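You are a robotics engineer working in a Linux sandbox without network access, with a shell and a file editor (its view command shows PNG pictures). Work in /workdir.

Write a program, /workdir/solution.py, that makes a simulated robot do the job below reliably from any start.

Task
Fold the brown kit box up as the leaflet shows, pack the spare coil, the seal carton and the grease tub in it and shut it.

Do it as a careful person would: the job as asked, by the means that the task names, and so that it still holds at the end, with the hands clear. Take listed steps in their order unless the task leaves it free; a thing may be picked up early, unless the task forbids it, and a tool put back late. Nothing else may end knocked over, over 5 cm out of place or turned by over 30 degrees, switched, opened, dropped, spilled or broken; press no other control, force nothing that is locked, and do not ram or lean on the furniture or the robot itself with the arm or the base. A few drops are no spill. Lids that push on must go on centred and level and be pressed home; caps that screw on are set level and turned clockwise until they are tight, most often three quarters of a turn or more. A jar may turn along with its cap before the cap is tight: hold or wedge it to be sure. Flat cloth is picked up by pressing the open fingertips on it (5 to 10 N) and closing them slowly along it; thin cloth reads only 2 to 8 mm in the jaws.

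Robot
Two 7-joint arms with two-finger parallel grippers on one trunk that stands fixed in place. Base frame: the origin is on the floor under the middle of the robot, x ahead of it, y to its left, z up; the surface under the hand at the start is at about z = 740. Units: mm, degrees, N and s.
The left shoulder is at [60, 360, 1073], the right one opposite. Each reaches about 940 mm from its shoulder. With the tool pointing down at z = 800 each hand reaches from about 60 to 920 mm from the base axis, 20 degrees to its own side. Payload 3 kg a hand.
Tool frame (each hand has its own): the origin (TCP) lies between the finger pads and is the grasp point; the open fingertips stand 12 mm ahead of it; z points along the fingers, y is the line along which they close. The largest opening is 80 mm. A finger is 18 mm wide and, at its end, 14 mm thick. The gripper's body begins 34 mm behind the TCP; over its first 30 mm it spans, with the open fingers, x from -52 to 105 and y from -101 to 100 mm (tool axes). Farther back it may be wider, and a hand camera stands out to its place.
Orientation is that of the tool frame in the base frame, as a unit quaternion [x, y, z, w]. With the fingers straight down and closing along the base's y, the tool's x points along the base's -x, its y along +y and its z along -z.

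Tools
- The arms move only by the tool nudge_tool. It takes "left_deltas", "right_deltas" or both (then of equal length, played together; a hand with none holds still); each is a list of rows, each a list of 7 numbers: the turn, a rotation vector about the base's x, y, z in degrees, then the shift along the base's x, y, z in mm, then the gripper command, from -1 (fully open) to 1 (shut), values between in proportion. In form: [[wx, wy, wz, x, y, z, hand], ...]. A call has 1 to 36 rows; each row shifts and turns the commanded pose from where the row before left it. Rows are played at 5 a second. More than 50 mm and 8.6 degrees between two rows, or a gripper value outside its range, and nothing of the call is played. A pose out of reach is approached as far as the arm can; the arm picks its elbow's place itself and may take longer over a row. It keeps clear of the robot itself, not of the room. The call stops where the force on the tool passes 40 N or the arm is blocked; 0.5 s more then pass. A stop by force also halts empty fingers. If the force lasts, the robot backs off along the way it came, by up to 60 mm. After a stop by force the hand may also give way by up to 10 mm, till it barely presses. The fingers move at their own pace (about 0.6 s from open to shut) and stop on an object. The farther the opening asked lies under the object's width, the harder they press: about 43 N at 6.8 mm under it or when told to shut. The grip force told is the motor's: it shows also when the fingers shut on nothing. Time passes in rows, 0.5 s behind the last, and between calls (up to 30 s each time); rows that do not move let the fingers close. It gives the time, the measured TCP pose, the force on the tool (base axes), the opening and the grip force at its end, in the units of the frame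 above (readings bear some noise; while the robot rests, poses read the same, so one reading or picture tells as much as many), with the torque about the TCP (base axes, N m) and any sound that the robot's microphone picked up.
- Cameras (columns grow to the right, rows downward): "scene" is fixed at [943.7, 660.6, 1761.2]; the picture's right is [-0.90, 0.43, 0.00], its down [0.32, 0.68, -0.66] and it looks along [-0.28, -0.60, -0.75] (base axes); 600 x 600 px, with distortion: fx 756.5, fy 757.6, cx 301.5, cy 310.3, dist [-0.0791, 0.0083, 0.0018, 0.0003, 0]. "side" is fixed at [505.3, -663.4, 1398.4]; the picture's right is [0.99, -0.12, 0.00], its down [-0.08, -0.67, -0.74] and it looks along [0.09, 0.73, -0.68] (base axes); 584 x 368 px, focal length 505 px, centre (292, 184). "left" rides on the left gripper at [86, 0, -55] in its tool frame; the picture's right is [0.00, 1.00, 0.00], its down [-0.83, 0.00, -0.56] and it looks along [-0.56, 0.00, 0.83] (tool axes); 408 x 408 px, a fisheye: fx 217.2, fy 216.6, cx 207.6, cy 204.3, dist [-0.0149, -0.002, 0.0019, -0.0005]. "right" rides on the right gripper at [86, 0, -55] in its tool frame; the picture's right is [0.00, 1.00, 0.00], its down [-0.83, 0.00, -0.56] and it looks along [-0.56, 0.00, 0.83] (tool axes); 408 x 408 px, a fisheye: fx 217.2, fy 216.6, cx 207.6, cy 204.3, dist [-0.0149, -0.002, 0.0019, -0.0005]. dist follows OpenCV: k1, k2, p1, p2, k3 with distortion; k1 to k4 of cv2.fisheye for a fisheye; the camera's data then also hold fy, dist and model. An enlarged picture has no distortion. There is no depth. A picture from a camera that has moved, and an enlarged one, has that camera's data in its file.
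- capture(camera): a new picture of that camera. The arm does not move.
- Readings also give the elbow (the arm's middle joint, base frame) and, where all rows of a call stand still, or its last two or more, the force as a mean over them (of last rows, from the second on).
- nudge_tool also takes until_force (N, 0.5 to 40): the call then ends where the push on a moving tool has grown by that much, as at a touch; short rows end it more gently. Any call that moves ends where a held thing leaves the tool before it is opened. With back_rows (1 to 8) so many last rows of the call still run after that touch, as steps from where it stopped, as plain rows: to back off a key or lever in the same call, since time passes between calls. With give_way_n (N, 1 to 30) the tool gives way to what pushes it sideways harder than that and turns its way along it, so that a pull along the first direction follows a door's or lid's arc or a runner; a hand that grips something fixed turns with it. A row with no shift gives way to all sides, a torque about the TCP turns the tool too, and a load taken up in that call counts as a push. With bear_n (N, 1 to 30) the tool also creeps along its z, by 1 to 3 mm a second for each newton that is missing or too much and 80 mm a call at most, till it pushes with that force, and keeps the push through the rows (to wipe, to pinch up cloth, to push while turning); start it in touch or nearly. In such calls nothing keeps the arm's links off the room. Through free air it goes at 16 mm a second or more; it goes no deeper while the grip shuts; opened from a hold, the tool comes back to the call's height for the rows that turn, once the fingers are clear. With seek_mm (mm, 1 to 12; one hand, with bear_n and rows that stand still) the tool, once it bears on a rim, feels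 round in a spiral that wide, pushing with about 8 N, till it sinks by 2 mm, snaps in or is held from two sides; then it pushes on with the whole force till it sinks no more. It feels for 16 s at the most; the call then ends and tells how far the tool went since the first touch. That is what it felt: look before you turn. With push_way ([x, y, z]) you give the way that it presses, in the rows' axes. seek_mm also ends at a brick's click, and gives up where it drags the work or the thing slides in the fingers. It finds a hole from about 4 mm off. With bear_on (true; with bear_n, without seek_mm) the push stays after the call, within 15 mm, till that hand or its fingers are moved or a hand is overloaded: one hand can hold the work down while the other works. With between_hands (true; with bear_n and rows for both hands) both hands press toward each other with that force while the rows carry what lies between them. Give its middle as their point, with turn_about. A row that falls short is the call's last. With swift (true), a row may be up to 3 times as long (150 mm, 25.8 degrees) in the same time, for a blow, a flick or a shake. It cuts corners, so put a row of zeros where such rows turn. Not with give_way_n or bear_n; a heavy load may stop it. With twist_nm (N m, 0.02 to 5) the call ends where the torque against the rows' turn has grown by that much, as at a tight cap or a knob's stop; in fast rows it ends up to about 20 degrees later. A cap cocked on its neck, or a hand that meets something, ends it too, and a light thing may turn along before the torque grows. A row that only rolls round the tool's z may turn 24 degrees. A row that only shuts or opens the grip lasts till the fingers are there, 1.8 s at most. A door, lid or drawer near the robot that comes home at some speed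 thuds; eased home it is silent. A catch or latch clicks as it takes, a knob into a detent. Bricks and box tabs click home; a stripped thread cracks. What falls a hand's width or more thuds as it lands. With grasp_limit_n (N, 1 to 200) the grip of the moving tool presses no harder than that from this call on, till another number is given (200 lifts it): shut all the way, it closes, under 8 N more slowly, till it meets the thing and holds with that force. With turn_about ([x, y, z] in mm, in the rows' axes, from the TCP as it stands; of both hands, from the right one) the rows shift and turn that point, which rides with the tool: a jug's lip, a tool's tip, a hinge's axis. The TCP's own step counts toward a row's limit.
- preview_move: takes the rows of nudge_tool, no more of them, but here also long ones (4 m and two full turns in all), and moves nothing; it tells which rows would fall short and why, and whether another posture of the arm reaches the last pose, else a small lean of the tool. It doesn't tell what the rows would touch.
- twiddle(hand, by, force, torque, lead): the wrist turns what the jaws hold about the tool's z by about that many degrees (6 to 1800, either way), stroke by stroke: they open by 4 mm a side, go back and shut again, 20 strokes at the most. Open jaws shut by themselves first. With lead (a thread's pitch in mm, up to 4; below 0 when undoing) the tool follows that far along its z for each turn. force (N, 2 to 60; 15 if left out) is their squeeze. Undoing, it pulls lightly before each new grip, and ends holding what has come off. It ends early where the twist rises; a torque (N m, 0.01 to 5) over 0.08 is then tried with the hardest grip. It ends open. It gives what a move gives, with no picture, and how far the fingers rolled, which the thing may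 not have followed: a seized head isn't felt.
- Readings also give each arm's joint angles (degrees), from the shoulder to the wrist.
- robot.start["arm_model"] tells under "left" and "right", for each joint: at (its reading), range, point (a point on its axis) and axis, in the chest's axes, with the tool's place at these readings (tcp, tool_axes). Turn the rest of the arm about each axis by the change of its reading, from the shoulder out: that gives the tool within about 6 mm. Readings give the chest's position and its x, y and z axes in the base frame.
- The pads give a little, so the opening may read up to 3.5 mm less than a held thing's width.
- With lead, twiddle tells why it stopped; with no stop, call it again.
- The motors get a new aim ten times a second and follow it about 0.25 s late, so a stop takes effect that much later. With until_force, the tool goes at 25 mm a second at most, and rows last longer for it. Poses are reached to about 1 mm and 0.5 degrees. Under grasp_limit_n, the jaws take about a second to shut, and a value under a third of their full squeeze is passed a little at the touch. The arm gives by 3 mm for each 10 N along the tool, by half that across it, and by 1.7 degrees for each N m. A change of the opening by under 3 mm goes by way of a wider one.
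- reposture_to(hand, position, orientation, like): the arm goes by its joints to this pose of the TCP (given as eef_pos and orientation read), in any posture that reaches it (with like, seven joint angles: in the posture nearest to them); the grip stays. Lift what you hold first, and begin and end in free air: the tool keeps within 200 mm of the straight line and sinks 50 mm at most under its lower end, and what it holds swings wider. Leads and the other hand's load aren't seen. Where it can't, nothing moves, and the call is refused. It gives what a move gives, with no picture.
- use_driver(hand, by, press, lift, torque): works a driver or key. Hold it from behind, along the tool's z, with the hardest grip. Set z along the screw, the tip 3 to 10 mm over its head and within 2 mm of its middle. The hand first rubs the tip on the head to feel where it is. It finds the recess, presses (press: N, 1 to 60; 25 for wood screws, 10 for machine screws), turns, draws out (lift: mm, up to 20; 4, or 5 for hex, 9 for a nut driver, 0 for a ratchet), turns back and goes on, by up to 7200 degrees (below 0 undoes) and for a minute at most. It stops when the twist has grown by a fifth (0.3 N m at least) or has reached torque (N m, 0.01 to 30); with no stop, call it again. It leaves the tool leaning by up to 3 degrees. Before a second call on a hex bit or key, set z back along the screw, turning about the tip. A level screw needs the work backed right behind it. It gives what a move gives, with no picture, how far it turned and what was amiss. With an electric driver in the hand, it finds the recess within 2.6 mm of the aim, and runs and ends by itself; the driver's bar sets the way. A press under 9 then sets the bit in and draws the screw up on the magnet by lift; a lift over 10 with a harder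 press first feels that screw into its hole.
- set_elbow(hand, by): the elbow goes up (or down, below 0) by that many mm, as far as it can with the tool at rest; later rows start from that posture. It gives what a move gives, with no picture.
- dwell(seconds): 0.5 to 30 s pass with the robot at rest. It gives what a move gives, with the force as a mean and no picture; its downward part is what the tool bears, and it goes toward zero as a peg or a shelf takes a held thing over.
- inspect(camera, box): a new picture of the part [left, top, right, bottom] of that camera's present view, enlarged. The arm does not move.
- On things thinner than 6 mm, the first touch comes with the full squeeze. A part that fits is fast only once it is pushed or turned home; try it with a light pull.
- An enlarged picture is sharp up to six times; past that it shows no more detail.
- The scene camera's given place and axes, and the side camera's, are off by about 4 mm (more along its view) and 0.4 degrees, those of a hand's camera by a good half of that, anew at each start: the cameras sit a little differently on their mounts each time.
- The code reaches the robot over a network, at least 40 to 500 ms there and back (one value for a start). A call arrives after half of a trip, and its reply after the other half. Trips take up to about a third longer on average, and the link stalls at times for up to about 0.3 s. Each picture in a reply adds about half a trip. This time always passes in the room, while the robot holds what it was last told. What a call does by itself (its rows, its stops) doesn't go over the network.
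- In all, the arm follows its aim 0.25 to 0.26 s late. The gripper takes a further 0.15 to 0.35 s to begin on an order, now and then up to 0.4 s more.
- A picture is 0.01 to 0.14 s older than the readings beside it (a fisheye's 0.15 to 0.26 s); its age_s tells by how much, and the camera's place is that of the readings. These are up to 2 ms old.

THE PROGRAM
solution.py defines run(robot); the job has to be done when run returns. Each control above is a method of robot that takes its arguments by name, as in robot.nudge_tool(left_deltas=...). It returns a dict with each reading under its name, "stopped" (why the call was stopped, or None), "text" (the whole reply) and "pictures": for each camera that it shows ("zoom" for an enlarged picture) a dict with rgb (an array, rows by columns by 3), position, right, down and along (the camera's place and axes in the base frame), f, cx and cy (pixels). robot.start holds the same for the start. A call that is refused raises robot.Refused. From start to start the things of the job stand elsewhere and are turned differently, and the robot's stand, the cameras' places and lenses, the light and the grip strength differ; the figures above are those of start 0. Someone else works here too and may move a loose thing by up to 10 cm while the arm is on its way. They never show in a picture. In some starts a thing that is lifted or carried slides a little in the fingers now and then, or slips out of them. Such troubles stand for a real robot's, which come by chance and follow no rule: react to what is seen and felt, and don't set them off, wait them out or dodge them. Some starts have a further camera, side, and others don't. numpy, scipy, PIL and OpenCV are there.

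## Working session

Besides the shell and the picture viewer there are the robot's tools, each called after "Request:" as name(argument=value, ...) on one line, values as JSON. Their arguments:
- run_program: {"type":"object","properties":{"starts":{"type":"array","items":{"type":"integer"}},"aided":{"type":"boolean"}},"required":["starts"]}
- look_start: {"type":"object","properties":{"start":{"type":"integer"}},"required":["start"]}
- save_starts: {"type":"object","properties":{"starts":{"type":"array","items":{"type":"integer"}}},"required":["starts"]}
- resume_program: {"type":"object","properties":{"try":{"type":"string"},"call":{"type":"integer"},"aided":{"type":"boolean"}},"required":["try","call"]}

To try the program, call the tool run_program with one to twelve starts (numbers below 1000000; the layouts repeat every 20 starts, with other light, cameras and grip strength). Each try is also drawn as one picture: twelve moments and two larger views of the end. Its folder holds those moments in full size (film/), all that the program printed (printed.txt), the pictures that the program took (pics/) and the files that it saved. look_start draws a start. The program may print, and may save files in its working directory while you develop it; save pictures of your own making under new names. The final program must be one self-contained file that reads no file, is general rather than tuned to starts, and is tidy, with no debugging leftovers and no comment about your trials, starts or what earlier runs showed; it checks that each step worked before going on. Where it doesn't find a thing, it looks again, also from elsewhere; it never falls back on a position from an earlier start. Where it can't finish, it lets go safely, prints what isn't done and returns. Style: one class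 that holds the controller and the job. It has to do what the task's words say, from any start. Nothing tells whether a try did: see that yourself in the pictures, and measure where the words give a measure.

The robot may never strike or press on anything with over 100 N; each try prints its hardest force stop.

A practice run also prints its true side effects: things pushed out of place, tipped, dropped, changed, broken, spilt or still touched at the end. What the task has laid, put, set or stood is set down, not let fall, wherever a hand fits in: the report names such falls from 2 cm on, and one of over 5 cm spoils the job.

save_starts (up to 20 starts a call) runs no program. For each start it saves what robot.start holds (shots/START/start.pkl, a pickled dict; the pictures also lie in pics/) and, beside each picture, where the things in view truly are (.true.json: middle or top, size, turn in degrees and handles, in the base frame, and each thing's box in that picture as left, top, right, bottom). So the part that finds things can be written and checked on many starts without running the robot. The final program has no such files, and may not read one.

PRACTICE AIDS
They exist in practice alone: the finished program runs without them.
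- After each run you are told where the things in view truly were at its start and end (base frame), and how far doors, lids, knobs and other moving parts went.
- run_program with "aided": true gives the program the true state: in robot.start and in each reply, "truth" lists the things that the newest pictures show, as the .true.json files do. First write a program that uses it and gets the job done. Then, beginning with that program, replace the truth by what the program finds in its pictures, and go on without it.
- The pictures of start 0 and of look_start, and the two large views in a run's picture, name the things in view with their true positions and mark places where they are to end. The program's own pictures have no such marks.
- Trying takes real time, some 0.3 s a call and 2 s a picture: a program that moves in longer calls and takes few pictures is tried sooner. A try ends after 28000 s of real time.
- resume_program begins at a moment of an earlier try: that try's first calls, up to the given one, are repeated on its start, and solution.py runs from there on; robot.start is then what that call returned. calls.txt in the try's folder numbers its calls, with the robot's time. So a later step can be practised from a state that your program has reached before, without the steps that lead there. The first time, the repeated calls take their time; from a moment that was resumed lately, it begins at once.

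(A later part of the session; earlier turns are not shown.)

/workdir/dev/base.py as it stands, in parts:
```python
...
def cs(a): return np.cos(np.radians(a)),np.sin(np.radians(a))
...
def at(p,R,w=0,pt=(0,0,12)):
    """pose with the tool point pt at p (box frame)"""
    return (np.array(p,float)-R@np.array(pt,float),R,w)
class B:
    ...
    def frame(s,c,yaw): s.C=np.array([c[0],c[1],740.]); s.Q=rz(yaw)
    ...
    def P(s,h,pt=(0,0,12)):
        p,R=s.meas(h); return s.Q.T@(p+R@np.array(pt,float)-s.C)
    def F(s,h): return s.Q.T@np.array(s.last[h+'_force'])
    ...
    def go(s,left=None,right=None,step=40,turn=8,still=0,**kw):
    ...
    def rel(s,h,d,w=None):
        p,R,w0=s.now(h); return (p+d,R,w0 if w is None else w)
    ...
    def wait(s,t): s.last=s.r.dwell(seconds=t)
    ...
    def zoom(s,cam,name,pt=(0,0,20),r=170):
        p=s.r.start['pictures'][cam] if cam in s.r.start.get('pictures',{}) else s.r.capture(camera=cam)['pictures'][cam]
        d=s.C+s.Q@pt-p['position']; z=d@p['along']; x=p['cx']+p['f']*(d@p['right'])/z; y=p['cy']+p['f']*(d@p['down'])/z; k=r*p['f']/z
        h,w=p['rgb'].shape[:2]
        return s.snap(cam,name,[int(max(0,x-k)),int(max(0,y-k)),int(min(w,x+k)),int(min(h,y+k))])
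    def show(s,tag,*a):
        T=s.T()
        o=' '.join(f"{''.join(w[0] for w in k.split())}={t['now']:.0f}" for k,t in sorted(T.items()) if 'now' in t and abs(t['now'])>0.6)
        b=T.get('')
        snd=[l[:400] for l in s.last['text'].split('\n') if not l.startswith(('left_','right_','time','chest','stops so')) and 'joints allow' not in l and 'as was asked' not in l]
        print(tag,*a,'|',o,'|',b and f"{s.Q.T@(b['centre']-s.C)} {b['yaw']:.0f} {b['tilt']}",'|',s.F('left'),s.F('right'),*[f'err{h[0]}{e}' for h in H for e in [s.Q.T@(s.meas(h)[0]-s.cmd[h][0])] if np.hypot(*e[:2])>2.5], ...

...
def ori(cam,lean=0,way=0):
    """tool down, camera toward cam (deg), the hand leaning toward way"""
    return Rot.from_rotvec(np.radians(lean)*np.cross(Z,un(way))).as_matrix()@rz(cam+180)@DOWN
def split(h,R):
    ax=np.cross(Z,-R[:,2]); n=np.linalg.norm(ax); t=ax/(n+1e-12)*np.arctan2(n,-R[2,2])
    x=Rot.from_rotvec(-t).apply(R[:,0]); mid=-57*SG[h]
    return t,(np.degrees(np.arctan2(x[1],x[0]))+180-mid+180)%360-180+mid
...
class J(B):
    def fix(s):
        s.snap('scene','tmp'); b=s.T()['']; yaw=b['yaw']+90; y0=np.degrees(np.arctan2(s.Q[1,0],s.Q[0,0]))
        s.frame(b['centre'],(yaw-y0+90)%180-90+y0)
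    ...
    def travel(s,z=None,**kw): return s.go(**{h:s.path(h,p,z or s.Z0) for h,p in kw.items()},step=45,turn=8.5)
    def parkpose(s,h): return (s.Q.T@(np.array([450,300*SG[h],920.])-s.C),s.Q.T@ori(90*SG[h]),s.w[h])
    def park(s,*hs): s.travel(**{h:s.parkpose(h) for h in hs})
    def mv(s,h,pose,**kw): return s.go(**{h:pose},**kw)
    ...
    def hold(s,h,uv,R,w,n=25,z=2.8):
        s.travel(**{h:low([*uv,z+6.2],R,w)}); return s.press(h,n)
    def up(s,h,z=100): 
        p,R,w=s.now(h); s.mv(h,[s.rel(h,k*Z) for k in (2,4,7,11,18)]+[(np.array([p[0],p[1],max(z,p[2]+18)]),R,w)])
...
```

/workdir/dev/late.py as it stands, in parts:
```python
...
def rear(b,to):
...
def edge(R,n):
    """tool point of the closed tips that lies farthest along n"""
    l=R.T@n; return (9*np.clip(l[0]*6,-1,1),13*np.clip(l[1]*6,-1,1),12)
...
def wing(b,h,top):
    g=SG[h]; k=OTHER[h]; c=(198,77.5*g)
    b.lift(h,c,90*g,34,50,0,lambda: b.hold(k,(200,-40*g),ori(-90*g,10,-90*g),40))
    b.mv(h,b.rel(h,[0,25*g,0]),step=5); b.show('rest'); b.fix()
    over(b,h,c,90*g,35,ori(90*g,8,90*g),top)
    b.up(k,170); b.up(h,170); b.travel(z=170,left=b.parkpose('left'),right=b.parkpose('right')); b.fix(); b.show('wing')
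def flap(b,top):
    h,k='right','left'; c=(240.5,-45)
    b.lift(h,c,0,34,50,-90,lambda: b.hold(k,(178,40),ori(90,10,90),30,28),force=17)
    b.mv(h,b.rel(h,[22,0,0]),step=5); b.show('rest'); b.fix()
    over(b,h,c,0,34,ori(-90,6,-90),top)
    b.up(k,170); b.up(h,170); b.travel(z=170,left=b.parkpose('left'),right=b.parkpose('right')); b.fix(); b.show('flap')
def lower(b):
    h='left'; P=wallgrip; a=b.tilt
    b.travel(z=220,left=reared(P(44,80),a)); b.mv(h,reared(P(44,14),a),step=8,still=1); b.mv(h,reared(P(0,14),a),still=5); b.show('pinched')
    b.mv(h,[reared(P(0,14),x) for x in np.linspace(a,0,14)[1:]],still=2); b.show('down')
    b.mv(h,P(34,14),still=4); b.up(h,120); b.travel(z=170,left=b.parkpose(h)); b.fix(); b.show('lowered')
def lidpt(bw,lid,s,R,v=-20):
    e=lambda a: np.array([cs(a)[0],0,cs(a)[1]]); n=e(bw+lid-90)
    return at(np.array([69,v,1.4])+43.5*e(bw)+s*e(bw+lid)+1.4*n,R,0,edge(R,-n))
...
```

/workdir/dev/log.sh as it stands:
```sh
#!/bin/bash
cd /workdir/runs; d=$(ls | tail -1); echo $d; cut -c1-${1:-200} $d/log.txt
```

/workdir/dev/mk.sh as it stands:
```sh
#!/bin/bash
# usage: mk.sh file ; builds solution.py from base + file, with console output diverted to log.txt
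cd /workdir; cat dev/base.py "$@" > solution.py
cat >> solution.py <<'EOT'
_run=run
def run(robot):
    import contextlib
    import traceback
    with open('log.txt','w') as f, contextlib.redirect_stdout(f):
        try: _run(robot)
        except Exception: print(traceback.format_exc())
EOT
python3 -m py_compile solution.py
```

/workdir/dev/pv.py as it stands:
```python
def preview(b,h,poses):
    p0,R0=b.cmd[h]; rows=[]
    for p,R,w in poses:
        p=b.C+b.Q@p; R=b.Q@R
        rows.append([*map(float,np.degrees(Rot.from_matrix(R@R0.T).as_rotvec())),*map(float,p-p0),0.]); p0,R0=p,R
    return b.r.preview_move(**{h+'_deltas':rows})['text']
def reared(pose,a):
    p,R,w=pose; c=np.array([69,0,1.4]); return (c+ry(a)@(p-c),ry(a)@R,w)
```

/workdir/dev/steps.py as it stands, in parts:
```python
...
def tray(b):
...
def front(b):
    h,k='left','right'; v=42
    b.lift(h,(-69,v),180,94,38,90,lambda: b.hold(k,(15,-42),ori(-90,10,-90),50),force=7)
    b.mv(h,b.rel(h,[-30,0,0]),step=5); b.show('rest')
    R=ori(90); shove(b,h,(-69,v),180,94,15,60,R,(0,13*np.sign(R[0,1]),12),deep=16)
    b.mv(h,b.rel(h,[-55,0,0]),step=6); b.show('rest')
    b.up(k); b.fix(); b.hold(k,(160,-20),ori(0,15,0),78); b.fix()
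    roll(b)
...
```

```bash
cd /workdir; python3 - <<'E'
import json,glob
T=json.load(open(glob.glob('shots/0/**/*scene.true.json',recursive=True)[0]))
T=T if isinstance(T,list) else T.get('things',T)
for t in T:
    if t['name'] in('spare coil','seal carton','grease tub'): print(t)
s=open('dev/late.py').read()
s=s.replace("b.hold(k,(200,-40*g),ori(-90*g,10,-90*g),40)","b.hold(k,(200,-48*g),ori(-90*g,15,-90*g),40)").replace("ori(90*g,8,90*g),top)","ori(90*g,10,90*g),top)")
s=s.replace("def flap(b,top):","def flap(b,top,hold=5):").replace("c=(240.5,-45)","c=(240.5,-48)").replace("(178,40),ori(90,10,90)","(178,46),ori(90,15,90)").replace("ori(-90,6,-90),top)","ori(-90,8,-90),top,hold)")
s=s[:s.index('def lidpt')]+'''def pack(b,items):
    for name,h,uv in (('grease tub','right',(32,-32)),('spare coil','left',(32,36)),('seal carton','left',(-22,0))):
        t=items[name]; p=b.Q.T@(np.array(t['centre'])-b.C); yaw=t['yaw']-np.degrees(np.arctan2(b.Q[1,0],b.Q[0,0])); sx,sy=t['size'][:2]
        across=max(sx,sy) if name=='seal carton' else min(sx,sy)
        if across==sx: yaw+=90
        yaw=0 if name=='grease tub' else (yaw+90)%180-90
        R=ori(180+yaw); P=lambda z,w: at((p[0],p[1],z),R,w)
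        b.travel(z=170,**{h:P(40,80)}); b.mv(h,P(8,80),step=8); b.mv(h,P(8,0),still=5,grasp_limit_n=20); w=b.last[h+'_gripper_width']
        R=ori(180); b.travel(z=170,**{h:at((*uv,30),R)}); f=b.F(h)
        b.mv(h,at((*uv,8),R),step=2,until_force=3); b.mv(h,b.rel(h,0*Z,w+9),still=4); b.show(name,w,f,b.P(h)); b.up(h,120)
        if name!='spare coil': b.travel(z=170,**{h:b.parkpose(h)})
    b.fix()
def e_(a): return np.array([cs(a)[0],0,cs(a)[1]])
def lidpt(bw,lid,s,R,w=50,v=0):
    n=e_(bw+lid-90); tip=(edge(R,-n)[0],0,12)
    return at(np.array([69,v,1.4])+43.5*e_(bw)+s*e_(bw+lid)+1.4*n,R,w,tip)
def guide(u,z,w=50): 
    R=ori(180,35,180); return at((u,0,z),R,w,(edge(R,np.array([1,0,0]))[0],0,12))
def shut(b):
    h,k='right','left'; R=ori(0,40,0)
    S=lambda a: np.interp(a,(38,60,75,90,110),(108,100,88,72,65))
    b.travel(z=200,left=guide(-82,40),right=lidpt(30,0,108,R)); b.mv(k,guide(-72,38),step=2)
    for a0 in (35,55,75):
        b.mv(h,[lidpt(min(a,90),max(a-90,0),S(a),R) for a in range(a0,a0+20,5)],step=5,still=1); b.show('bw',a0+15)
    for a0 in (5,25,45):
        b.mv(h,[lidpt(90,a,S(90+a),R) for a in range(a0,a0+20,5)],step=4,still=1); b.show('lid',a0+15)
    b.mv(h,lidpt(90,66,65,R),step=2,still=1); b.show('lid',66)
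    tuck(b)
def tuck(b):
    h,k='right','left'; R=ori(0,40,0)
    b.mv(k,[guide(-85,40),guide(-85,72)],step=6); b.mv(k,guide(-53,72),step=2,still=1); b.show('guide')
    for a,u,z in ((70,-54,66),(74,-55,61),(78,-56,59)):
        b.go(left=guide(u,z),right=lidpt(90,a,65,R),step=1.5,still=2); b.show('tuck',a)
    b.zoom('scene','c1',(0,0,50),150)
    b.mv(k,guide(-80,62),step=3,still=1); b.show('away')
    for a in (82,86,90,93):
        b.mv(h,lidpt(90,a,65,R),step=1,still=2); b.show('lid',a)
        if b.F(h)[2]>15: break
    b.wait(3)
    for z in (2,2,4,10,40): b.mv(h,b.rel(h,z*Z),step=2 if z<20 else 8,still=2); b.show('up',z)
    b.wait(10); b.zoom('scene','c2',(0,0,50),150); b.show('10 s')
    b.wait(30); b.zoom('scene','c3',(0,0,50),150); b.show('40 s')
'''
open('dev/late.py','w').write(s)
s=open('dev/base.py').read()
s=s.replace("abs(t['now'])>0.6)","abs(t['now'])>0.6 and not (s.terse and k.split()[-1] in ('ear','side','top','wall') and k!='back wall' and abs(t['now']-90)<11))").replace("    bad=0\n","    bad=0; terse=False\n")
open('dev/base.py','w').write(s)
E
cat > dev/e.py <<'E'
def run(robot):
    import os; n=int(os.getcwd().split('start')[-1])//20
    b=J(robot); items=b.T(); tray(b); front(b); b.terse=True
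    rear(b,[420,-20]); b.Z0=170
    wing(b,'right',160); wing(b,'left',160); flap(b,*[(160,5),(135,5),(110,30)][n%3]); lower(b); pack(b,items); shut(b)
E
dev/mk.sh dev/steps.py dev/late.py dev/e.py
```

```text
{'name': 'spare coil', 'centre': [527.0, 181.0, 754.0], 'size': [36.0, 44.0, 28.0], 'yaw': 120.0, 'tilt': 0, 'foot_top_z': [740.0, 768.0], 'box': [401, 428, 433, 465]}
{'name': 'seal carton', 'centre': [693.0, 196.0, 753.0], 'size': [60.0, 40.0, 26.0], 'yaw': 73.0, 'tilt': 0, 'foot_top_z': [740.0, 766.0], 'box': [310, 472, 343, 520]}
{'name': 'grease tub', 'centre': [635.0, -268.0, 754.0], 'size': [44.0, 44.0, 27.0], 'yaw': 151.0, 'tilt': 0, 'foot_top_z': [740.0, 767.0], 'box': [231, 263, 255, 289]}
```

Request:
run_program(starts=[0,20,40], aided=true)

```text
start 0: the program ran to its end; ended at 966 s after 422 calls; force stops 1, the hardest at 42 N; side effects: none; picture: runs/038_start0/film.png
truly, at the start (base frame, mm): brown kit box middle [551.0, -33.0, 741.0], turned -101.0 degrees; spare coil middle [527.0, 181.0, 754.0], turned 120.0 degrees; brown kit box inside top [553.0, -34.0, 743.0], turned -101.0 degrees; seal carton middle [693.0, 196.0, 753.0], turned 73.0 degrees; grease tub middle [635.0, -268.0, 754.0], turned 151.0 degrees; brown kit box right side middle [530.0, -134.0, 741.0], turned to 0.0 degrees (shut 90.0, open 0.0); brown kit box right back ear middle [619.0, -152.0, 741.0], turned to 0.0 degrees (shut 90.0, open 0.0); brown kit box right front ear middle [440.0, -116.0, 741.0], turned to -0.0 degrees (shut 90.0, open 0.0); brown kit box right lid wing middle [708.0, -160.0, 741.0], turned to 0.0 degrees (shut 90.0, open 0.0); locating ring middle [538.0, 402.0, 745.0], turned 90.0 degrees; sprue bush middle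 [628.0, 407.0, 761.0], turned -90.0 degrees; brown kit box left front ear middle [481.0, 86.0, 741.0], turned to -0.0 degrees (shut 90.0, open 0.0); brown kit box back wall middle [640.0, -51.0, 741.0], turned to -0.0 degrees (shut 90.0, open 0.0); brown kit box left side middle [572.0, 68.0, 741.0], turned to 0.0 degrees (shut 90.0, open 0.0); spacer block middle [443.0, 457.0, 757.0], turned -90.0 degrees; lifting eye middle [688.0, 407.0, 773.0], turned -90.0 degrees
truly, at the end (base frame, mm): brown kit box middle [412.0, -11.0, 741.0], turned -92.0 degrees; spare coil middle [447.0, 23.0, 757.0], turned 88.0 degrees; brown kit box inside top [414.0, -11.0, 743.0], turned -92.0 degrees; seal carton middle [392.0, -15.0, 756.0], turned 87.0 degrees; grease tub middle [444.0, -45.0, 756.0], turned 151.0 degrees; brown kit box wall top middle [346.0, -9.0, 785.0], turned to 80.4 degrees (shut 90.0, open 0.0); brown kit box front wall middle [343.0, -9.0, 763.0], turned to 89.4 degrees (shut 90.0, open 0.0); brown kit box inner wall middle [350.0, -9.0, 764.0], turned to 98.5 degrees (shut 90.0, open 0.0); brown kit box right front ear middle [344.0, -63.0, 764.0], turned to 89.5 degrees (shut 90.0, open 0.0); brown kit box left front ear middle [348.0, 46.0, 763.0], turned to 89.5 degrees (shut 90.0, open 0.0); brown kit box right back ear middle [478.0, -71.0, 763.0], turned to 84.9 degrees (shut 90.0, open 0.0); brown kit box left back ear middle [482.0, 44.0, 763.0], turned to 84.3 degrees (shut 90.0, open 0.0); brown kit box right side middle [409.0, -93.0, 763.0], turned to 88.8 degrees (shut 90.0, open 0.0); brown kit box left side middle [415.0, 71.0, 763.0], turned to 89.3 degrees (shut 90.0, open 0.0); brown kit box back wall middle [498.0, -14.0, 754.0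], turned to 36.1 degrees (shut 90.0, open 0.0); brown kit box lid middle [577.0, -17.0, 787.0], turned to -17.8 degrees (shut 90.0, open 0.0)
truly, parts that move: brown kit box right side turns from 90 (shut) to 0 (open) degrees: 0 at the start, 0 to 157 on the way, 88.8 at the end; brown kit box right back ear turns from 90 (shut) to 0 (open) degrees: 0 at the start, -66.9 to 147.3 on the way, 84.9 at the end; brown kit box right front ear turns from 90 (shut) to 0 (open) degrees: -0 at the start, -63.5 to 149.5 on the way, 89.5 at the end; brown kit box right lid wing turns from 90 (shut) to 0 (open) degrees: 0 at the start, -0.1 to 158.6 on the way, 93.2 at the end; brown kit box left front ear turns from 90 (shut) to 0 (open) degrees: -0 at the start, -63.3 to 161.3 on the way, 89.5 at the end; brown kit box back wall turns from 90 (shut) to 0 (open) degrees: -0 at the start, -1.4 to 86.8 on the way, 36.1 at the end; brown kit box left side turns from 90 (shut) to 0 (open) degrees: 0 at the start, 0 to 157.4 on the way, 89.3 at the end; brown kit box left back ear turns from 90 (shut) to 0 (open) degrees: 0 at the start, -68.2 to 146.2 on the way, 84.3 at the end

start 20: the program ran to its end; ended at 476 s after 234 calls; force stops 1, the hardest at 40 N; side effects: none; picture: runs/038_start20/film.png
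truly, at the start (base frame, mm): brown kit box middle [551.0, -33.0, 741.0], turned -101.0 degrees; spare coil middle [527.0, 181.0, 754.0], turned 120.0 degrees; brown kit box inside top [553.0, -34.0, 743.0], turned -101.0 degrees; seal carton middle [693.0, 196.0, 753.0], turned 73.0 degrees; grease tub middle [635.0, -268.0, 754.0], turned 151.0 degrees; sprue bush middle [628.0, 407.0, 761.0], turned -90.0 degrees; lifting eye middle [688.0, 407.0, 773.0], turned -90.0 degrees; brown kit box right side middle [530.0, -134.0, 741.0], turned to 0.0 degrees (shut 90.0, open 0.0); brown kit box right back ear middle [619.0, -152.0, 741.0], turned to 0.0 degrees (shut 90.0, open 0.0); brown kit box right front ear middle [440.0, -116.0, 741.0], turned to -0.0 degrees (shut 90.0, open 0.0); locating ring middle [538.0, 402.0, 745.0], turned 90.0 degrees; guide pillar middle [628.0, 467.0, 761.0], turned -90.0 degrees; return spring middle [688.0, 467.0, 769.0], turned -90.0 degrees; pin holder middle [658.0, 467.0, 754.0], turned -90.0 degrees; brown kit box left side middle [572.0, 68.0, 741.0], turned to 0.0 degrees (shut 90.0, open 0.0); core insert middle [538.0, 465.0, 751.0], turned -90.0 degrees
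truly, at the end (base frame, mm): brown kit box middle [466.0, -13.0, 742.0], turned -92.0 degrees; spare coil middle [527.0, 181.0, 754.0], turned 120.0 degrees; brown kit box inside top [468.0, -13.0, 743.0], turned -92.0 degrees; seal carton middle [693.0, 196.0, 753.0], turned 73.0 degrees; grease tub middle [635.0, -268.0, 754.0], turned 151.0 degrees; brown kit box left back ear middle [536.0, 46.0, 767.0], turned to 85.9 degrees (shut 90.0, open 0.0); brown kit box left side middle [469.0, 72.0, 763.0], turned to 81.4 degrees (shut 90.0, open 0.0); brown kit box back wall middle [557.0, -16.0, 742.0], turned to -0.3 degrees (shut 90.0, open 0.0); brown kit box right back ear middle [532.0, -74.0, 765.0], turned to 85.5 degrees (shut 90.0, open 0.0); brown kit box right side middle [463.0, -96.0, 763.0], turned to 85.0 degrees (shut 90.0, open 0.0); brown kit box lid middle [643.0, -19.0, 742.0], turned to 0.1 degrees (shut 90.0, open 0.0); brown kit box left front ear middle [383.0, 57.0, 765.0], turned to 42.3 degrees (shut 90.0, open 0.0); brown kit box left lid wing middle [649.0, 74.0, 742.0], turned to 0.2 degrees (shut 90.0, open 0.0); brown kit box right front ear middle [398.0, -66.0, 765.0], turned to 87.9 degrees (shut 90.0, open 0.0); brown kit box front wall middle [376.0, -9.0, 743.0], turned to 4.5 degrees (shut 90.0, open 0.0); brown kit box wall top middle [351.0, -8.0, 746.0], turned to 18.9 degrees (shut 90.0, open 0.0)
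truly, parts that move: brown kit box right side turns from 90 (shut) to 0 (open) degrees: 0 at the start, 0 to 156.6 on the way, 85 at the end; brown kit box right back ear turns from 90 (shut) to 0 (open) degrees: 0 at the start, -65.6 to 149.3 on the way, 85.5 at the end; brown kit box right front ear turns from 90 (shut) to 0 (open) degrees: -0 at the start, -62.8 to 153.2 on the way, 87.9 at the end; brown kit box left side turns from 90 (shut) to 0 (open) degrees: 0 at the start, 0 to 157 on the way, 81.4 at the end; brown kit box left front ear turns from 90 (shut) to 0 (open) degrees: -0 at the start, -63.6 to 87.6 on the way, 42.3 at the end; brown kit box back wall turns from 90 (shut) to 0 (open) degrees: -0 at the start, -0.3 to 0.2 on the way, -0.3 at the end; brown kit box left back ear turns from 90 (shut) to 0 (open) degrees: 0 at the start, -66.8 to 149.8 on the way, 85.9 at the end; brown kit box lid turns from 90 (shut) to 0 (open) degrees: 0 at the start, -0.1 to 0.1 on the way, 0.1 at the end

start 40: the program ran to its end; ended at 876 s after 408 calls; force stops 0; side effects: kit box roll is still touched; kit box inner is still touched; picture: runs/038_start40/film.png
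truly, at the start (base frame, mm): brown kit box middle [551.0, -33.0, 741.0], turned -101.0 degrees; spare coil middle [527.0, 181.0, 754.0], turned 120.0 degrees; brown kit box inside top [553.0, -34.0, 743.0], turned -101.0 degrees; seal carton middle [693.0, 196.0, 753.0], turned 73.0 degrees; grease tub middle [635.0, -268.0, 754.0], turned 151.0 degrees; brown kit box right back ear middle [619.0, -152.0, 741.0], turned to 0.0 degrees (shut 90.0, open 0.0); brown kit box right lid wing middle [708.0, -160.0, 741.0], turned to 0.0 degrees (shut 90.0, open 0.0); brown kit box right side middle [530.0, -134.0, 741.0], turned to 0.0 degrees (shut 90.0, open 0.0); sprue bush middle [628.0, 407.0, 761.0], turned -90.0 degrees; locating ring middle [538.0, 402.0, 745.0], turned 90.0 degrees; brown kit box back wall middle [640.0, -51.0, 741.0], turned to -0.0 degrees (shut 90.0, open 0.0); lifting eye middle [688.0, 407.0, 773.0], turned -90.0 degrees; brown kit box right front ear middle [440.0, -116.0, 741.0], turned to -0.0 degrees (shut 90.0, open 0.0); brown kit box left front ear middle [481.0, 86.0, 741.0], turned to -0.0 degrees (shut 90.0, open 0.0); brown kit box lid middle [724.0, -68.0, 741.0], turned to 0.0 degrees (shut 90.0, open 0.0); spacer block middle [443.0, 457.0, 757.0], turned -90.0 degrees
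truly, at the end (base frame, mm): brown kit box middle [277.0, 29.0, 728.0], turned -91.0 degrees; spare coil middle [527.0, 181.0, 754.0], turned 120.0 degrees; brown kit box inside top [278.0, 29.0, 729.0], turned -91.0 degrees; seal carton middle [283.0, 23.0, 743.0], turned 115.0 degrees; grease tub middle [315.0, -20.0, 744.0], turned 146.0 degrees; brown kit box lid middle [429.0, 27.0, 799.0], turned to -2.3 degrees (shut 90.0, open 0.0); brown kit box lid flap middle [475.0, 26.0, 856.0], turned to 61.8 degrees (shut 90.0, open 0.0); brown kit box back wall middle [362.0, 28.0, 746.0], turned to 37.8 degrees (shut 90.0, open 0.0); brown kit box left back ear middle [344.0, 87.0, 755.0], turned to 85.8 degrees (shut 90.0, open 0.0); brown kit box right back ear middle [343.0, -32.0, 755.0], turned to 84.4 degrees (shut 90.0, open 0.0); brown kit box left side middle [277.0, 112.0, 750.0], turned to 85.1 degrees (shut 90.0, open 0.0); brown kit box right side middle [275.0, -56.0, 748.0], turned to 82.4 degrees (shut 90.0, open 0.0); brown kit box right lid wing middle [430.0, -66.0, 800.0], turned to 0.6 degrees (shut 90.0, open 0.0); brown kit box left lid wing middle [432.0, 120.0, 802.0], turned to 0.4 degrees (shut 90.0, open 0.0); brown kit box right front ear middle [208.0, -28.0, 748.0], turned to 88.4 degrees (shut 90.0, open 0.0); brown kit box left front ear middle [209.0, 86.0, 748.0], turned to 87.1 degrees (shut 90.0, open 0.0)
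truly, parts that move: brown kit box right back ear turns from 90 (shut) to 0 (open) degrees: 0 at the start, -66.7 to 149.1 on the way, 84.4 at the end; brown kit box right lid wing turns from 90 (shut) to 0 (open) degrees: 0 at the start, 0 to 3.9 on the way, 0.6 at the end; brown kit box right side turns from 90 (shut) to 0 (open) degrees: 0 at the start, 0 to 157 on the way, 82.4 at the end; brown kit box back wall turns from 90 (shut) to 0 (open) degrees: -0 at the start, -0.5 to 87.2 on the way, 37.8 at the end; brown kit box right front ear turns from 90 (shut) to 0 (open) degrees: -0 at the start, -63.3 to 154.7 on the way, 88.4 at the end; brown kit box left front ear turns from 90 (shut) to 0 (open) degrees: -0 at the start, -63.4 to 152.6 on the way, 87.1 at the end; brown kit box lid turns from 90 (shut) to 0 (open) degrees: 0 at the start, -6 to 6.6 on the way, -2.3 at the end; brown kit box left back ear turns from 90 (shut) to 0 (open) degrees: 0 at the start, -67.4 to 151.2 on the way, 85.8 at the end
```

```bash
cd /workdir; for d in $(ls runs | tail -3); do echo $d; grep -E '^(!!|open|160|135|110|rel)' runs/$d/log.txt | grep -v 'ls=\|rs=' | cut -c1-150;  grep -A100 '^lowered' runs/$d/log.txt | cut -c1-170; done
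```

```text
038_start0
open | bw=40 | [17.  0. 46.] -90 40 | [-0.7  0.6  0.5] [0.5 0.  0.8]
160 | bw=40 llw=1 rlw=158 | [17.1  0.  46. ] -90 40 | [-4.   6.6 23.3] [ 0.7 -2.6  3.7]
rel | bw=40 llw=1 rlw=93 | [17.1  0.  46. ] -90 40 | [-3.9  5.2 23.3] [-0.3  0.1 -0.4]
160 | bw=40 llw=157 rlw=93 | [16.1  0.  46. ] -90 40 | [1.1 2.5 3.8] [-2.2 -2.9 23.1]
rel | bw=40 llw=93 rlw=93 | [16.1 -1.  46. ] -90 40 | [0.2 0.7 0.4] [-2.7 -4.3 23.8]
160 | bw=40 llw=93 lf=158 rlw=93 | [16.1  0.  46. ] -92 40 | [-7.   1.6 27. ] [1.  0.5 3. ]
rel | bw=40 llw=93 lf=94 rlw=93 | [17.1  0.  46. ] -92 40 | [-6.5  1.  27.8] [-0.5  0.2 -0.2]
!! [167.5  -3.5 132.5] 13 | llw=93 l=-18 lf=96 rlw=93 | [-7.   0.8  1. ] -92 0 | [0.1 0.2 0.5] [ 0.5  0.3 -1.5] errl[-6.4  0.1 -0.1] stopped in row 7 
lowered | llw=93 rlw=93 | [0. 0. 1.] -92 0 | [ 0.9  0.2 -0.9] [-0.3 -1.  -0.1]
grease tub 43.2 [-0.2 -0.1 -0.5] [ 33.3 -30.8  11.4] | bw=38 | [ 0.1 -3.   1. ] -92 0 | [-0.   0.7  0. ] [-0.   0.5 -0.4]
spare coil 35.7 [ 0.3  0.1 -0.7] [32.8 35.7 12.3] | bw=38 | [-0.1  4.   1. ] -92 0 | [-0.5 -0.4  1.2] [-0.4  0.1  0.6]
seal carton 58.8 [ 0.  -0.7 -0.4] [-22.5  -0.3  11.7] | bw=38 | [-0.1  4.   1. ] -92 0 | [-0.6 -0.5  0.2] [-1.2 -0.3  0.5]
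bw 50 | llw=93 l=-4 lf=128 rlw=93 | [-9.  -0.3  1. ] -92 0 | [-23.2   1.8   5.7] [23.2 -2.4 22.5] errl[-7.2 -0.2  0.4] errr[10.2 -3.2 13.8]
!! [167.5  -3.5 132.5] 13 | llw=93 l=-18 lf=96 rlw=93 | [-7.   0.8  1. ] -92 0 | [0.1 0.2 0.5] [ 0.5  0.3 -1.5] errl[-6.4  0.1 -0.1] stopped in row 7 (right hand): the fo
bw 70 | llw=93 l=-18 lf=96 rlw=93 | [-7.   0.8  1. ] -92 0 | [0.1 0.2 0.5] [ 0.5  0.3 -1.5] errl[-6.4  0.1 -0.1] stopped in row 7 (right hand): the force on the tool pass
bw 90 | bw=39 llw=93 l=-18 rlw=93 | [-8.   0.7  1. ] -92 0 | [-1.3 -0.5  0.1] [0.8 1.  1. ] errl[-7.3 -0.3  0.2]
lid 20 | bw=37 l=-18 | [-8.   0.7  1. ] -92 0 | [ 0.1  0.  -0.1] [-1.2 -0.6 -0.1] errl[-7.1 -0.3  0.1]
lid 40 | bw=37 l=-18 | [-8.   0.7  1. ] -92 0 | [-1.5 -0.2 -0.5] [0.1 0.1 0. ] errl[-7.1 -0.3  0.1]
lid 60 | bw=37 l=-18 | [-8.   0.7  1. ] -92 0 | [-0.1  0.6 -0.2] [-0.6 -0.   0. ] errl[-7.1 -0.3  0.1]
lid 66 | bw=37 l=-18 | [-8.   0.7  1. ] -92 0 | [ 0.8 -0.3  0.4] [ 0.5 -0.5  0. ] errl[-7.1 -0.3  0.1]
guide | bw=37 l=-18 | [-8.   0.7  1. ] -92 0 | [-0.6  0.2  0.5] [ 0.9  0.  -0.1]
tuck 70 | bw=37 l=-18 | [-8.   0.7  1. ] -92 0 | [ 0.4  0.3 -0.1] [-0.   0.3 -0.2]
tuck 74 | bw=37 l=-18 | [-8.   0.7  1. ] -92 0 | [ 0.3 -0.1  0.4] [0.1 0.  0.6]
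tuck 78 | bw=37 l=-18 | [-8.   0.7  1. ] -92 0 | [-0.7 -0.8  0.4] [-0.3  0.4  0. ]
away | bw=37 l=-18 | [-8.   0.7  1. ] -92 0 | [ 0.3  0.4 -0.2] [0.2 0.1 0.6]
lid 82 | bw=37 l=-18 | [-8.   0.7  1. ] -92 0 | [ 0.9  0.1 -0.2] [-0.   0.1  0.1]
lid 86 | bw=37 l=-18 | [-8.   0.7  1. ] -92 0 | [-0.3 -0.1  1.2] [ 0.5 -0.6 -0.3]
lid 90 | bw=37 l=-18 | [-8.   0.7  1. ] -92 0 | [0.4 0.  0.4] [ 0.2  0.5 -0.5]
lid 93 | bw=36 l=-18 | [-8.   0.7  1. ] -92 0 | [-0.4  0.4  0.2] [-0.2 -0.  -0.5]
up 2 | bw=36 l=-18 | [-8.   0.7  1. ] -92 0 | [ 0.2 -0.6  0.7] [-0.5  1.3  0.2]
up 2 | bw=36 l=-18 | [-8.   0.7  1. ] -92 0 | [ 0.9 -0.8  0.2] [-0.6 -0.2  0. ]
up 4 | bw=36 l=-18 | [-8.   0.7  1. ] -92 0 | [-0.3 -0.5 -0.7] [0.5 0.1 0.3]
up 10 | bw=36 l=-18 | [-8.   0.7  1. ] -92 0 | [ 0.5 -0.1  0. ] [-0.2  0.4  0.2]
up 40 | bw=36 l=-18 | [-8.   0.7  1. ] -92 0 | [-0.8 -0.4 -0.9] [-0.6 -0.4  0. ]
10 s | bw=36 l=-18 | [-8.   0.7  1. ] -92 0 | [ 0.1 -0.2 -1.5] [-0.1  0.5  0.3]
40 s | bw=36 l=-18 | [-8.   0.7  1. ] -92 0 | [ 0.5 -0.3  0.6] [-0.3 -0.  -0.7]
038_start20
!! [ 48.6  42.3 134.5] 8 | fw=4 lfe=42 wt=19 | [0. 0. 2.] -92 0 | [-0.3  0.3  0.1] [0.2 0.8 0.6] left hand out of reach, approached as far as the arm 
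!! [ 48.5  42.2 134.5] 12 | fw=4 lfe=42 wt=19 | [0. 0. 2.] -92 0 | [ 0.6 -0.5 -0.4] [-0.5 -0.5 -0.9] left hand out of reach, approached as far as the 
038_start40
open | bw=40 fw=14 wt=2 | [-5.8  1.7  1. ] -85 0 | [ 0.7 -0.1 -0.2] [-0.2 -0.1  0.1]
160 | bw=33 rlw=1 | [11.1 -0.  39. ] -91 33 | [-5.2 -0.7 23.9] [ 1.1 -0.2  0.4]
rel | bw=33 rlw=1 | [12.1  0.  39. ] -91 33 | [-4.6  0.  23.8] [-0.2  0.3 -0.2]
160 | bw=31 rlw=1 | [ 9.9 -0.  37. ] -93 31 | [-0.2 -0.5 -0.7] [-7.1  2.  24.8] the left forearm leant on something, up to 8 N
rel | bw=31 rlw=1 | [ 9.9 -0.  37. ] -93 31 | [ 0.3 -0.1 -0.3] [-8.  -0.5 24.2] the left forearm leant on something, up to 6 N
110 | bw=30 lf=104 rlw=1 | [ 9.9 -0.  37. ] -95 31 | [-7.2  2.5 24.6] [ 3.7 -0.3  1. ]
rel | bw=30 lf=62 rlw=1 | [ 9.9 -0.  37. ] -95 31 | [-5.8  1.6 24.3] [-0.   0.3  0.7] errl[ 2.5 -1.2 12.4]
lowered | rlw=1 | [0. 0. 1.] -95 0 | [0.3 0.3 0.2] [-0.1 -0.3 -0.5] errl[ 1.3 -2.9 -0.4]
grease tub 43.5 [-0.3  0.3 -1.5] [ 31.2 -32.3  10.4] | bw=32 fw=14 l=-2 rlw=1 wt=2 | [0. 0. 1.] -95 0 | [-0.3  1.3 -0.2] [-0.9  0.2 -0.3] errl[ 1.6 -3.2 -0.4]
spare coil 52.2 [-0.7 -0.6  0.5] [34.2 32.6  7.8] | bw=31 fw=14 l=-2 wt=2 | [-0.4  5.   1. ] -95 0 | [-0.2 -0.2  0.1] [ 0.6 -0.2 -0.2]
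seal carton 59.0 [ 0.7 -0.3  0.3] [-21.2  -0.4  11.6] | bw=31 fw=14 l=-2 wt=2 | [0.5 6.1 1. ] -95 0 | [0.2 1.1 0.1] [ 0.1  0.2 -0.6]
bw 50 | fw=14 l=-3 lf=57 rlw=1 wt=2 | [-0.9 -1.1  1. ] -95 0 | [-0.2  0.6 -0.6] [-0.4 -0.2 -0.2]
bw 70 | bw=28 fw=14 l=-3 lf=57 wt=2 | [-0.9 -1.1  1. ] -95 0 | [-0.1  0.4  0.2] [-0.6 -0.1 -1. ]
bw 90 | bw=25 fw=14 lfe=118 l=-2 lf=83 rfe=117 wt=2 | [-30.   -1.6   2. ] -95 0 | [-1.1 -0.1  0.6] [0.5 0.4 0.3]
lid 20 | bw=22 fw=14 lfe=133 l=-2 lf=83 wt=2 | [-56.   -2.9   1. ] -94 0 | [ 0.8 -0.4 -0.1] [-0.6  0.7 -0.1]
lid 40 | bw=30 fw=16 l=-2 lf=62 | [-81.3  -0.1  -4. ] -95 6 | [-0.2  0.7  0. ] [0.4 0.3 0.3]
lid 60 | bw=32 l=-1 lf=68 rlw=1 | [-102.2   -1.9   -4. ] -94 5 | [-0.4 -0.3  0.2] [ 0.2 -0.3  0.3]
lid 66 | bw=35 l=-1 lf=62 rlw=1 | [-113.3   -1.9   -9. ] -91 2 | [ 0.8 -0.1 -1.2] [ 0.4 -1.  -0.8]
guide | bw=35 l=-1 lf=62 rlw=1 | [-113.4   -0.9   -9. ] -91 2 | [ 0.7  0.3 -0.1] [-0.7  0.4 -0.8]
tuck 70 | bw=35 l=-1 lf=62 rlw=1 | [-114.4   -1.    -9. ] -91 2 | [ 0.5 -0.9  0.9] [-0.3  0.5 -0.2]
tuck 74 | bw=34 l=-2 lf=67 rlw=1 | [-114.4   -1.    -9. ] -91 3 | [ 0.5 -0.1 -0.3] [ 0.2 -0.5  0.7]
tuck 78 | bw=33 l=-2 lf=73 rlw=1 | [-114.4   -1.   -10. ] -91 3 | [ 0.3  1.  -0.2] [1.1 0.1 1.3]
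away | bw=34 l=-2 lf=73 rlw=1 | [-114.4   -1.   -10. ] -91 3 | [ 0.5 -0.2  0.5] [ 1.4 -0.2  1. ]
lid 82 | bw=32 l=-2 lf=82 rlw=1 | [-115.3   -1.1  -10. ] -91 3 | [ 0.  -0.3 -0.6] [0.7 1.4 1.4]
lid 86 | bw=31 l=-3 lf=87 rlw=1 | [-115.3   -1.1  -10. ] -91 3 | [ 0.4  1.  -0.1] [1.  0.6 1.1]
lid 90 | bw=30 l=-5 lf=89 rlw=1 | [-116.3   -1.1  -13. ] -91 4 | [ 0.2 -0.6 -0.3] [1.9 1.9 2. ]
lid 93 | bw=29 l=-6 lf=91 rlw=1 | [-117.3   -2.2  -14. ] -91 5 | [-0.7  0.3 -0.5] [3.2 0.7 2.2]
up 2 | bw=29 l=-6 lf=90 rlw=1 | [-117.3   -2.2  -14. ] -91 5 | [-0.9  0.4  0.2] [ 3.  -0.2  2.5]
up 2 | bw=30 l=-6 lf=88 rlw=1 | [-117.3   -2.2  -14. ] -91 5 | [ 0.4  0.  -0.5] [1.1 0.3 0.6]
up 4 | bw=30 l=-4 lf=83 rlw=1 | [-117.3   -2.2  -14. ] -91 5 | [-1.1 -0.1  0.4] [0.9 1.  0.1]
up 10 | bw=34 l=-3 lf=71 rlw=1 | [-116.3   -1.1  -13. ] -91 4 | [-0.8 -0.3  0.1] [-0.2  0.5  1. ]
up 40 | bw=38 l=-2 lf=62 rlw=1 | [-115.3   -1.1  -12. ] -91 3 | [0.  0.7 0.1] [-0.2 -0.4 -0.4]
10 s | bw=38 l=-2 lf=62 | [-115.3   -1.1  -12. ] -91 3 | [-0.   0.1  0.1] [0.3 0.3 0.2]
40 s | bw=38 l=-2 lf=62 | [-115.3   -1.1  -12. ] -91 3 | [-0.1  0.3  0.3] [ 0.4  0.  -0.6]
```

```bash
cd /workdir; sed -n 1,24p runs/038_start20/log.txt | cut -c1-250 | grep -A5 -B2 '!!' | head -12; echo; grep -A14 '^tray' runs/038_start40/log.txt | sed -E 's/ (lbe|rbe)=8[0-9]//g' | cut -c1-190
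```

```text
up | lbe=-36 lfe=-35 ls=92 rbe=-35 rfe=-34 rs=91 | [1.  0.1 1. ] -97 0 | [-0.1 -0.4 -0.8] [-0.2 -0.8 -0.4]
e90 | lfe=88 ls=92 rbe=-35 | [0. 0. 2.] -97 0 | [-0.4  1.  -0.7] [-3.2 -2.3 18. ]
!! [-59.8  44.5  29.1] 15 | lbe=-36 lfe=83 ls=90 | [21.7 -4.4  2. ] -98 0 | [-0.  -0.6 -0.5] [0.  0.5 1.6] errr[ 7.6 -0.7 10.5] stopped in row 11 (right hand): the force on the tool passed its limit at 40 N (the readings are from after the stop); the
etop [-59.8  44.5  29.1] [165.7  -1.6   4.5] | lbe=-36 lfe=83 ls=90 | [21.7 -4.4  2. ] -98 0 | [-0.  -0.6 -0.5] [0.  0.5 1.6] errr[ 7.6 -0.7 10.5] stopped in row 11 (right hand): the force on the tool passed its limit at 40 N (the readings are from a
erel | lbe=-36 lfe=56 rbe=-35 | [31.  -6.3  2. ] -98 0 | [0.8 0.1 0.2] [0.3 0.1 0.2] errr[ 7.8 -1.  10.7]
e90 | lbe=91 lfe=56 ls=92 rfe=-34 rs=91 | [0. 0. 2.] -98 0 | [1.6 0.6 0.2] [-3.1 -5.3 20. ]
etop [47.1 51.8 29.7] [-110.2   -1.     3.1] | lbe=150 lfe=56 ls=86 rfe=-34 rs=91 | [0. 0. 2.] -98 0 | [1.1 0.9 1.4] [-3.8 -5.  19.5]
erel | lbe=86 lfe=56 ls=84 rfe=-34 rs=91 | [0. 0. 2.] -98 0 | [0.6 0.4 0.3] [-1.8 -4.3 20.6]

tray | lfe=87 ls=85 rfe=89 rs=84 | [0. 0. 2.] -97 0 | [-0.1  0.5 -0.6] [-0.3  0.4  0.7]
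edge 92.3 -0.8 11 | lfe=87 ls=85 rfe=89 rs=84 | [2.  0.2 1. ] -97 0 | [-6.2 -0.2  1.1] [-1.7 -1.8 26.7]
lift 6:2/-0 14:5/-0 22:5/0 30:3/-0 38:2/0 | fw=28 iw=9 lfe=87 ls=85 rfe=89 rs=84 wt=10 | [2.  0.2 1. ] -97 0 | [-2.1  1.   0.1] [-0.5 -1.6 25.8]
rest | fw=8 lfe=87 ls=85 rfe=89 rs=84 | [2.  0.2 1. ] -97 0 | [-0.6 -0.8 -0.5] [-0.3 -1.6 25.3]
touch 89.3 | fw=8 lfe=87 ls=85 rfe=89 rs=84 | [3.  0.4 1. ] -97 0 | [-6.5  0.5  1.5] [ 1.2 -0.3 25.3]
60 | fw=43 iw=14 lfe=87 ls=85 rfe=89 rs=84 wt=16 | [3.  0.4 1. ] -97 0 | [-4.1 -1.   2.9] [ 1.4 -0.1 24.8]
rest | fw=17 lfe=87 ls=85 rfe=89 rs=84 wt=2 | [3.  0.4 1. ] -97 0 | [ 0.3 -0.6 -0.4] [ 0.9 -0.4 24.8]
die 0 [-63.8  42.9  60.2] | fw=18 lfe=87 ls=85 rfe=89 wt=2 | [0. 0. 2.] -97 0 | [-0.6 -0.6  0.6] [-6.9 -3.4 23.7]
die 60 [-58.1  42.5  42.1] | fw=18 lfe=87 ls=85 rfe=89 wt=2 | [0. 0. 2.] -97 0 | [0.8 0.4 0. ] [-5.7 -3.2 24.1]
die 90 [-61.2  41.8  34.4] | fw=18 lfe=87 ls=85 rfe=89 wt=2 | [0. 0. 2.] -97 0 | [ 1.3 -0.1 -0.3] [-6.  -3.4 24.6]
die 120 [-69.1  42.3  31. ] | fw=18 lfe=87 ls=85 rfe=89 wt=2 | [0. 0. 2.] -97 0 | [-0.5 -0.1 -0.8] [-5.5 -3.3 23.8]
down [-64.9  42.3  18. ] | fw=18 lfe=87 ls=85 rfe=89 wt=2 | [0. 0. 2.] -97 0 | [ 0.  -0.9  0.6] [-6. -3. 24.]
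pinch 2.7 | fw=13 lfe=90 ls=85 rfe=89 rs=84 wt=2 | [1.  0.1 2. ] -97 0 | [ 0.1 -0.1 -0.4] [ 0.7 -0.2 -0.5]
push [-64.   41.8   9.8] 2.9 | fw=13 lfe=91 ls=86 rfe=89 rs=84 wt=2 | [1.  0.1 2. ] -97 0 | [-1.5  0.   4.8] [ 0.7 -0.4 -0.9]
push [-64.5  40.5   7.2] 2.9 | fw=13 lfe=90 ls=89 rfe=89 rs=84 wt=2 | [1.  0.1 2. ] -97 0 | [-0.6 -2.9  6.7] [ 0.4 -0.8 -1. ]
```

```bash
cd /workdir; cat > dev/e.py <<'E'
def run(robot):
    b=J(robot); b.park('left','right')
    for y in (-40,20):
      for name,mk in (('lift',lambda u: at((u,42,-10),ori(90))),('die',lambda u: at((u,42,22),ori(90,15,180),34)),('stop',lambda u: at((u,0,33),ori(180,35,180),50))):
        b.frame((0,y),0)
        t=preview(b,'left',[(mk(400)[0]+100*Z,mk(400)[1],0)]+[mk(u) for u in range(380,100,-20)])
        print(y,name,t[:260].replace('\n',' '))
E
dev/mk.sh dev/steps.py dev/pv.py dev/e.py; cat dev/over.py | head -40
```

```text
import pickle,json,glob,sys,numpy as np,cv2
sys.path.insert(0,'dev')
from cam import *
ims=[]
for s in range(20):
    st=pickle.load(open(f'shots/{s}/start.pkl','rb'))
    pic=st['pictures']['scene']
    xs=np.arange(1100,150,-3.); ys=np.arange(480,-480,-3.)
    im=ortho(pic,(0,0),0,xs,ys,741).transpose(1,0,2).copy()
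    for x in (300,500,700,900): cv2.line(im,(0,int((1100-x)/3)),(12,int((1100-x)/3)),(255,0,0),1)
    cv2.drawMarker(im,(160,int(600/3)),(255,0,0),0,8)
    cv2.putText(im,str(s),(15,15),0,.5,(255,0,0),2)
    ims.append(im)
W=np.vstack([np.hstack(ims[k:k+5]) for k in range(0,20,5)])
cv2.imwrite('/tmp/m.png',W[:,:,::-1])
```

Request:
run_program(starts=[0])

```text
start 0: the program ran to its end; ended at 6 s after 7 calls; force stops 0; side effects: none; picture: runs/039_start0/film.png
truly, at the start (base frame, mm): brown kit box middle [551.0, -33.0, 741.0], turned -101.0 degrees; spare coil middle [527.0, 181.0, 754.0], turned 120.0 degrees; brown kit box inside top [553.0, -34.0, 743.0], turned -101.0 degrees; seal carton middle [693.0, 196.0, 753.0], turned 73.0 degrees; grease tub middle [635.0, -268.0, 754.0], turned 151.0 degrees; brown kit box right side middle [530.0, -134.0, 741.0], turned to 0.0 degrees (shut 90.0, open 0.0); brown kit box right back ear middle [619.0, -152.0, 741.0], turned to 0.0 degrees (shut 90.0, open 0.0); brown kit box right front ear middle [440.0, -116.0, 741.0], turned to -0.0 degrees (shut 90.0, open 0.0); brown kit box right lid wing middle [708.0, -160.0, 741.0], turned to 0.0 degrees (shut 90.0, open 0.0); locating ring middle [538.0, 402.0, 745.0], turned 90.0 degrees; sprue bush middle [628.0, 407.0, 761.0], turned -90.0 degrees; brown kit box left front ear middle [481.0, 86.0, 741.0], turned to -0.0 degrees (shut 90.0, open 0.0); brown kit box back wall middle [640.0, -51.0, 741.0], turned to -0.0 degrees (shut 90.0, open 0.0); brown kit box left side middle [572.0, 68.0, 741.0], turned to 0.0 degrees (shut 90.0, open 0.0); spacer block middle [443.0, 457.0, 757.0], turned -90.0 degrees; lifting eye middle [688.0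, 407.0, 773.0], turned -90.0 degrees
truly, at the end (base frame, mm): brown kit box middle [551.0, -33.0, 741.0], turned -101.0 degrees; spare coil middle [527.0, 181.0, 754.0], turned 120.0 degrees; brown kit box inside top [553.0, -34.0, 743.0], turned -101.0 degrees; seal carton middle [693.0, 196.0, 753.0], turned 73.0 degrees; grease tub middle [635.0, -268.0, 754.0], turned 151.0 degrees; locating ring middle [538.0, 402.0, 745.0], turned 90.0 degrees; spacer block middle [443.0, 457.0, 757.0], turned -90.0 degrees; core insert middle [538.0, 465.0, 751.0], turned -90.0 degrees; sprue bush middle [628.0, 407.0, 761.0], turned -90.0 degrees; brown kit box right side middle [530.0, -134.0, 741.0], turned to 0.0 degrees (shut 90.0, open 0.0); brown kit box right front ear middle [440.0, -116.0, 741.0], turned to -0.0 degrees (shut 90.0, open 0.0); brown kit box left front ear middle [481.0, 86.0, 741.0], turned to -0.0 degrees (shut 90.0, open 0.0); spacer block middle [443.0, 527.0, 757.0], turned -90.0 degrees; brown kit box right back ear middle [619.0, -152.0, 741.0], turned to 0.0 degrees (shut 90.0, open 0.0); guide pillar middle [628.0, 467.0, 761.0], turned -90.0 degrees; lifting eye middle [688.0, 407.0, 773.0], turned -90.0 degrees
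truly, parts that move: brown kit box right side turns from 90 (shut) to 0 (open) degrees: 0 at the start, 0 to 0 on the way, 0 at the end; brown kit box right back ear turns from 90 (shut) to 0 (open) degrees: 0 at the start, 0 to 0 on the way, 0 at the end; brown kit box right front ear turns from 90 (shut) to 0 (open) degrees: -0 at the start, -0 to -0 on the way, -0 at the end; brown kit box right lid wing turns from 90 (shut) to 0 (open) degrees: 0 at the start, 0 to 0 on the way, 0 at the end; brown kit box left front ear turns from 90 (shut) to 0 (open) degrees: -0 at the start, -0 to -0 on the way, -0 at the end; brown kit box back wall turns from 90 (shut) to 0 (open) degrees: -0 at the start, -0 to -0 on the way, -0 at the end; brown kit box left side turns from 90 (shut) to 0 (open) degrees: 0 at the start, 0 to 0 on the way, 0 at the end
```

```bash
cd /workdir; dev/log.sh 300
```

```text
039_start0
-40 lift left hand would fall short: row 11, 12, 13, 14, 15 (row 11: the arm would meet the robot's body; short by 20.0 mm and 0.0 degrees; no clear posture reaches the last pose from here)
-40 die every row is in reach
-40 stop every row is in reach
20 lift left hand would fall short: row 11, 12, 13, 14, 15 (row 11: the arm would meet the robot's body; short by 20.0 mm and 0.0 degrees; no clear posture reaches the last pose from here)
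20 die every row is in reach
20 stop every row is in reach
```

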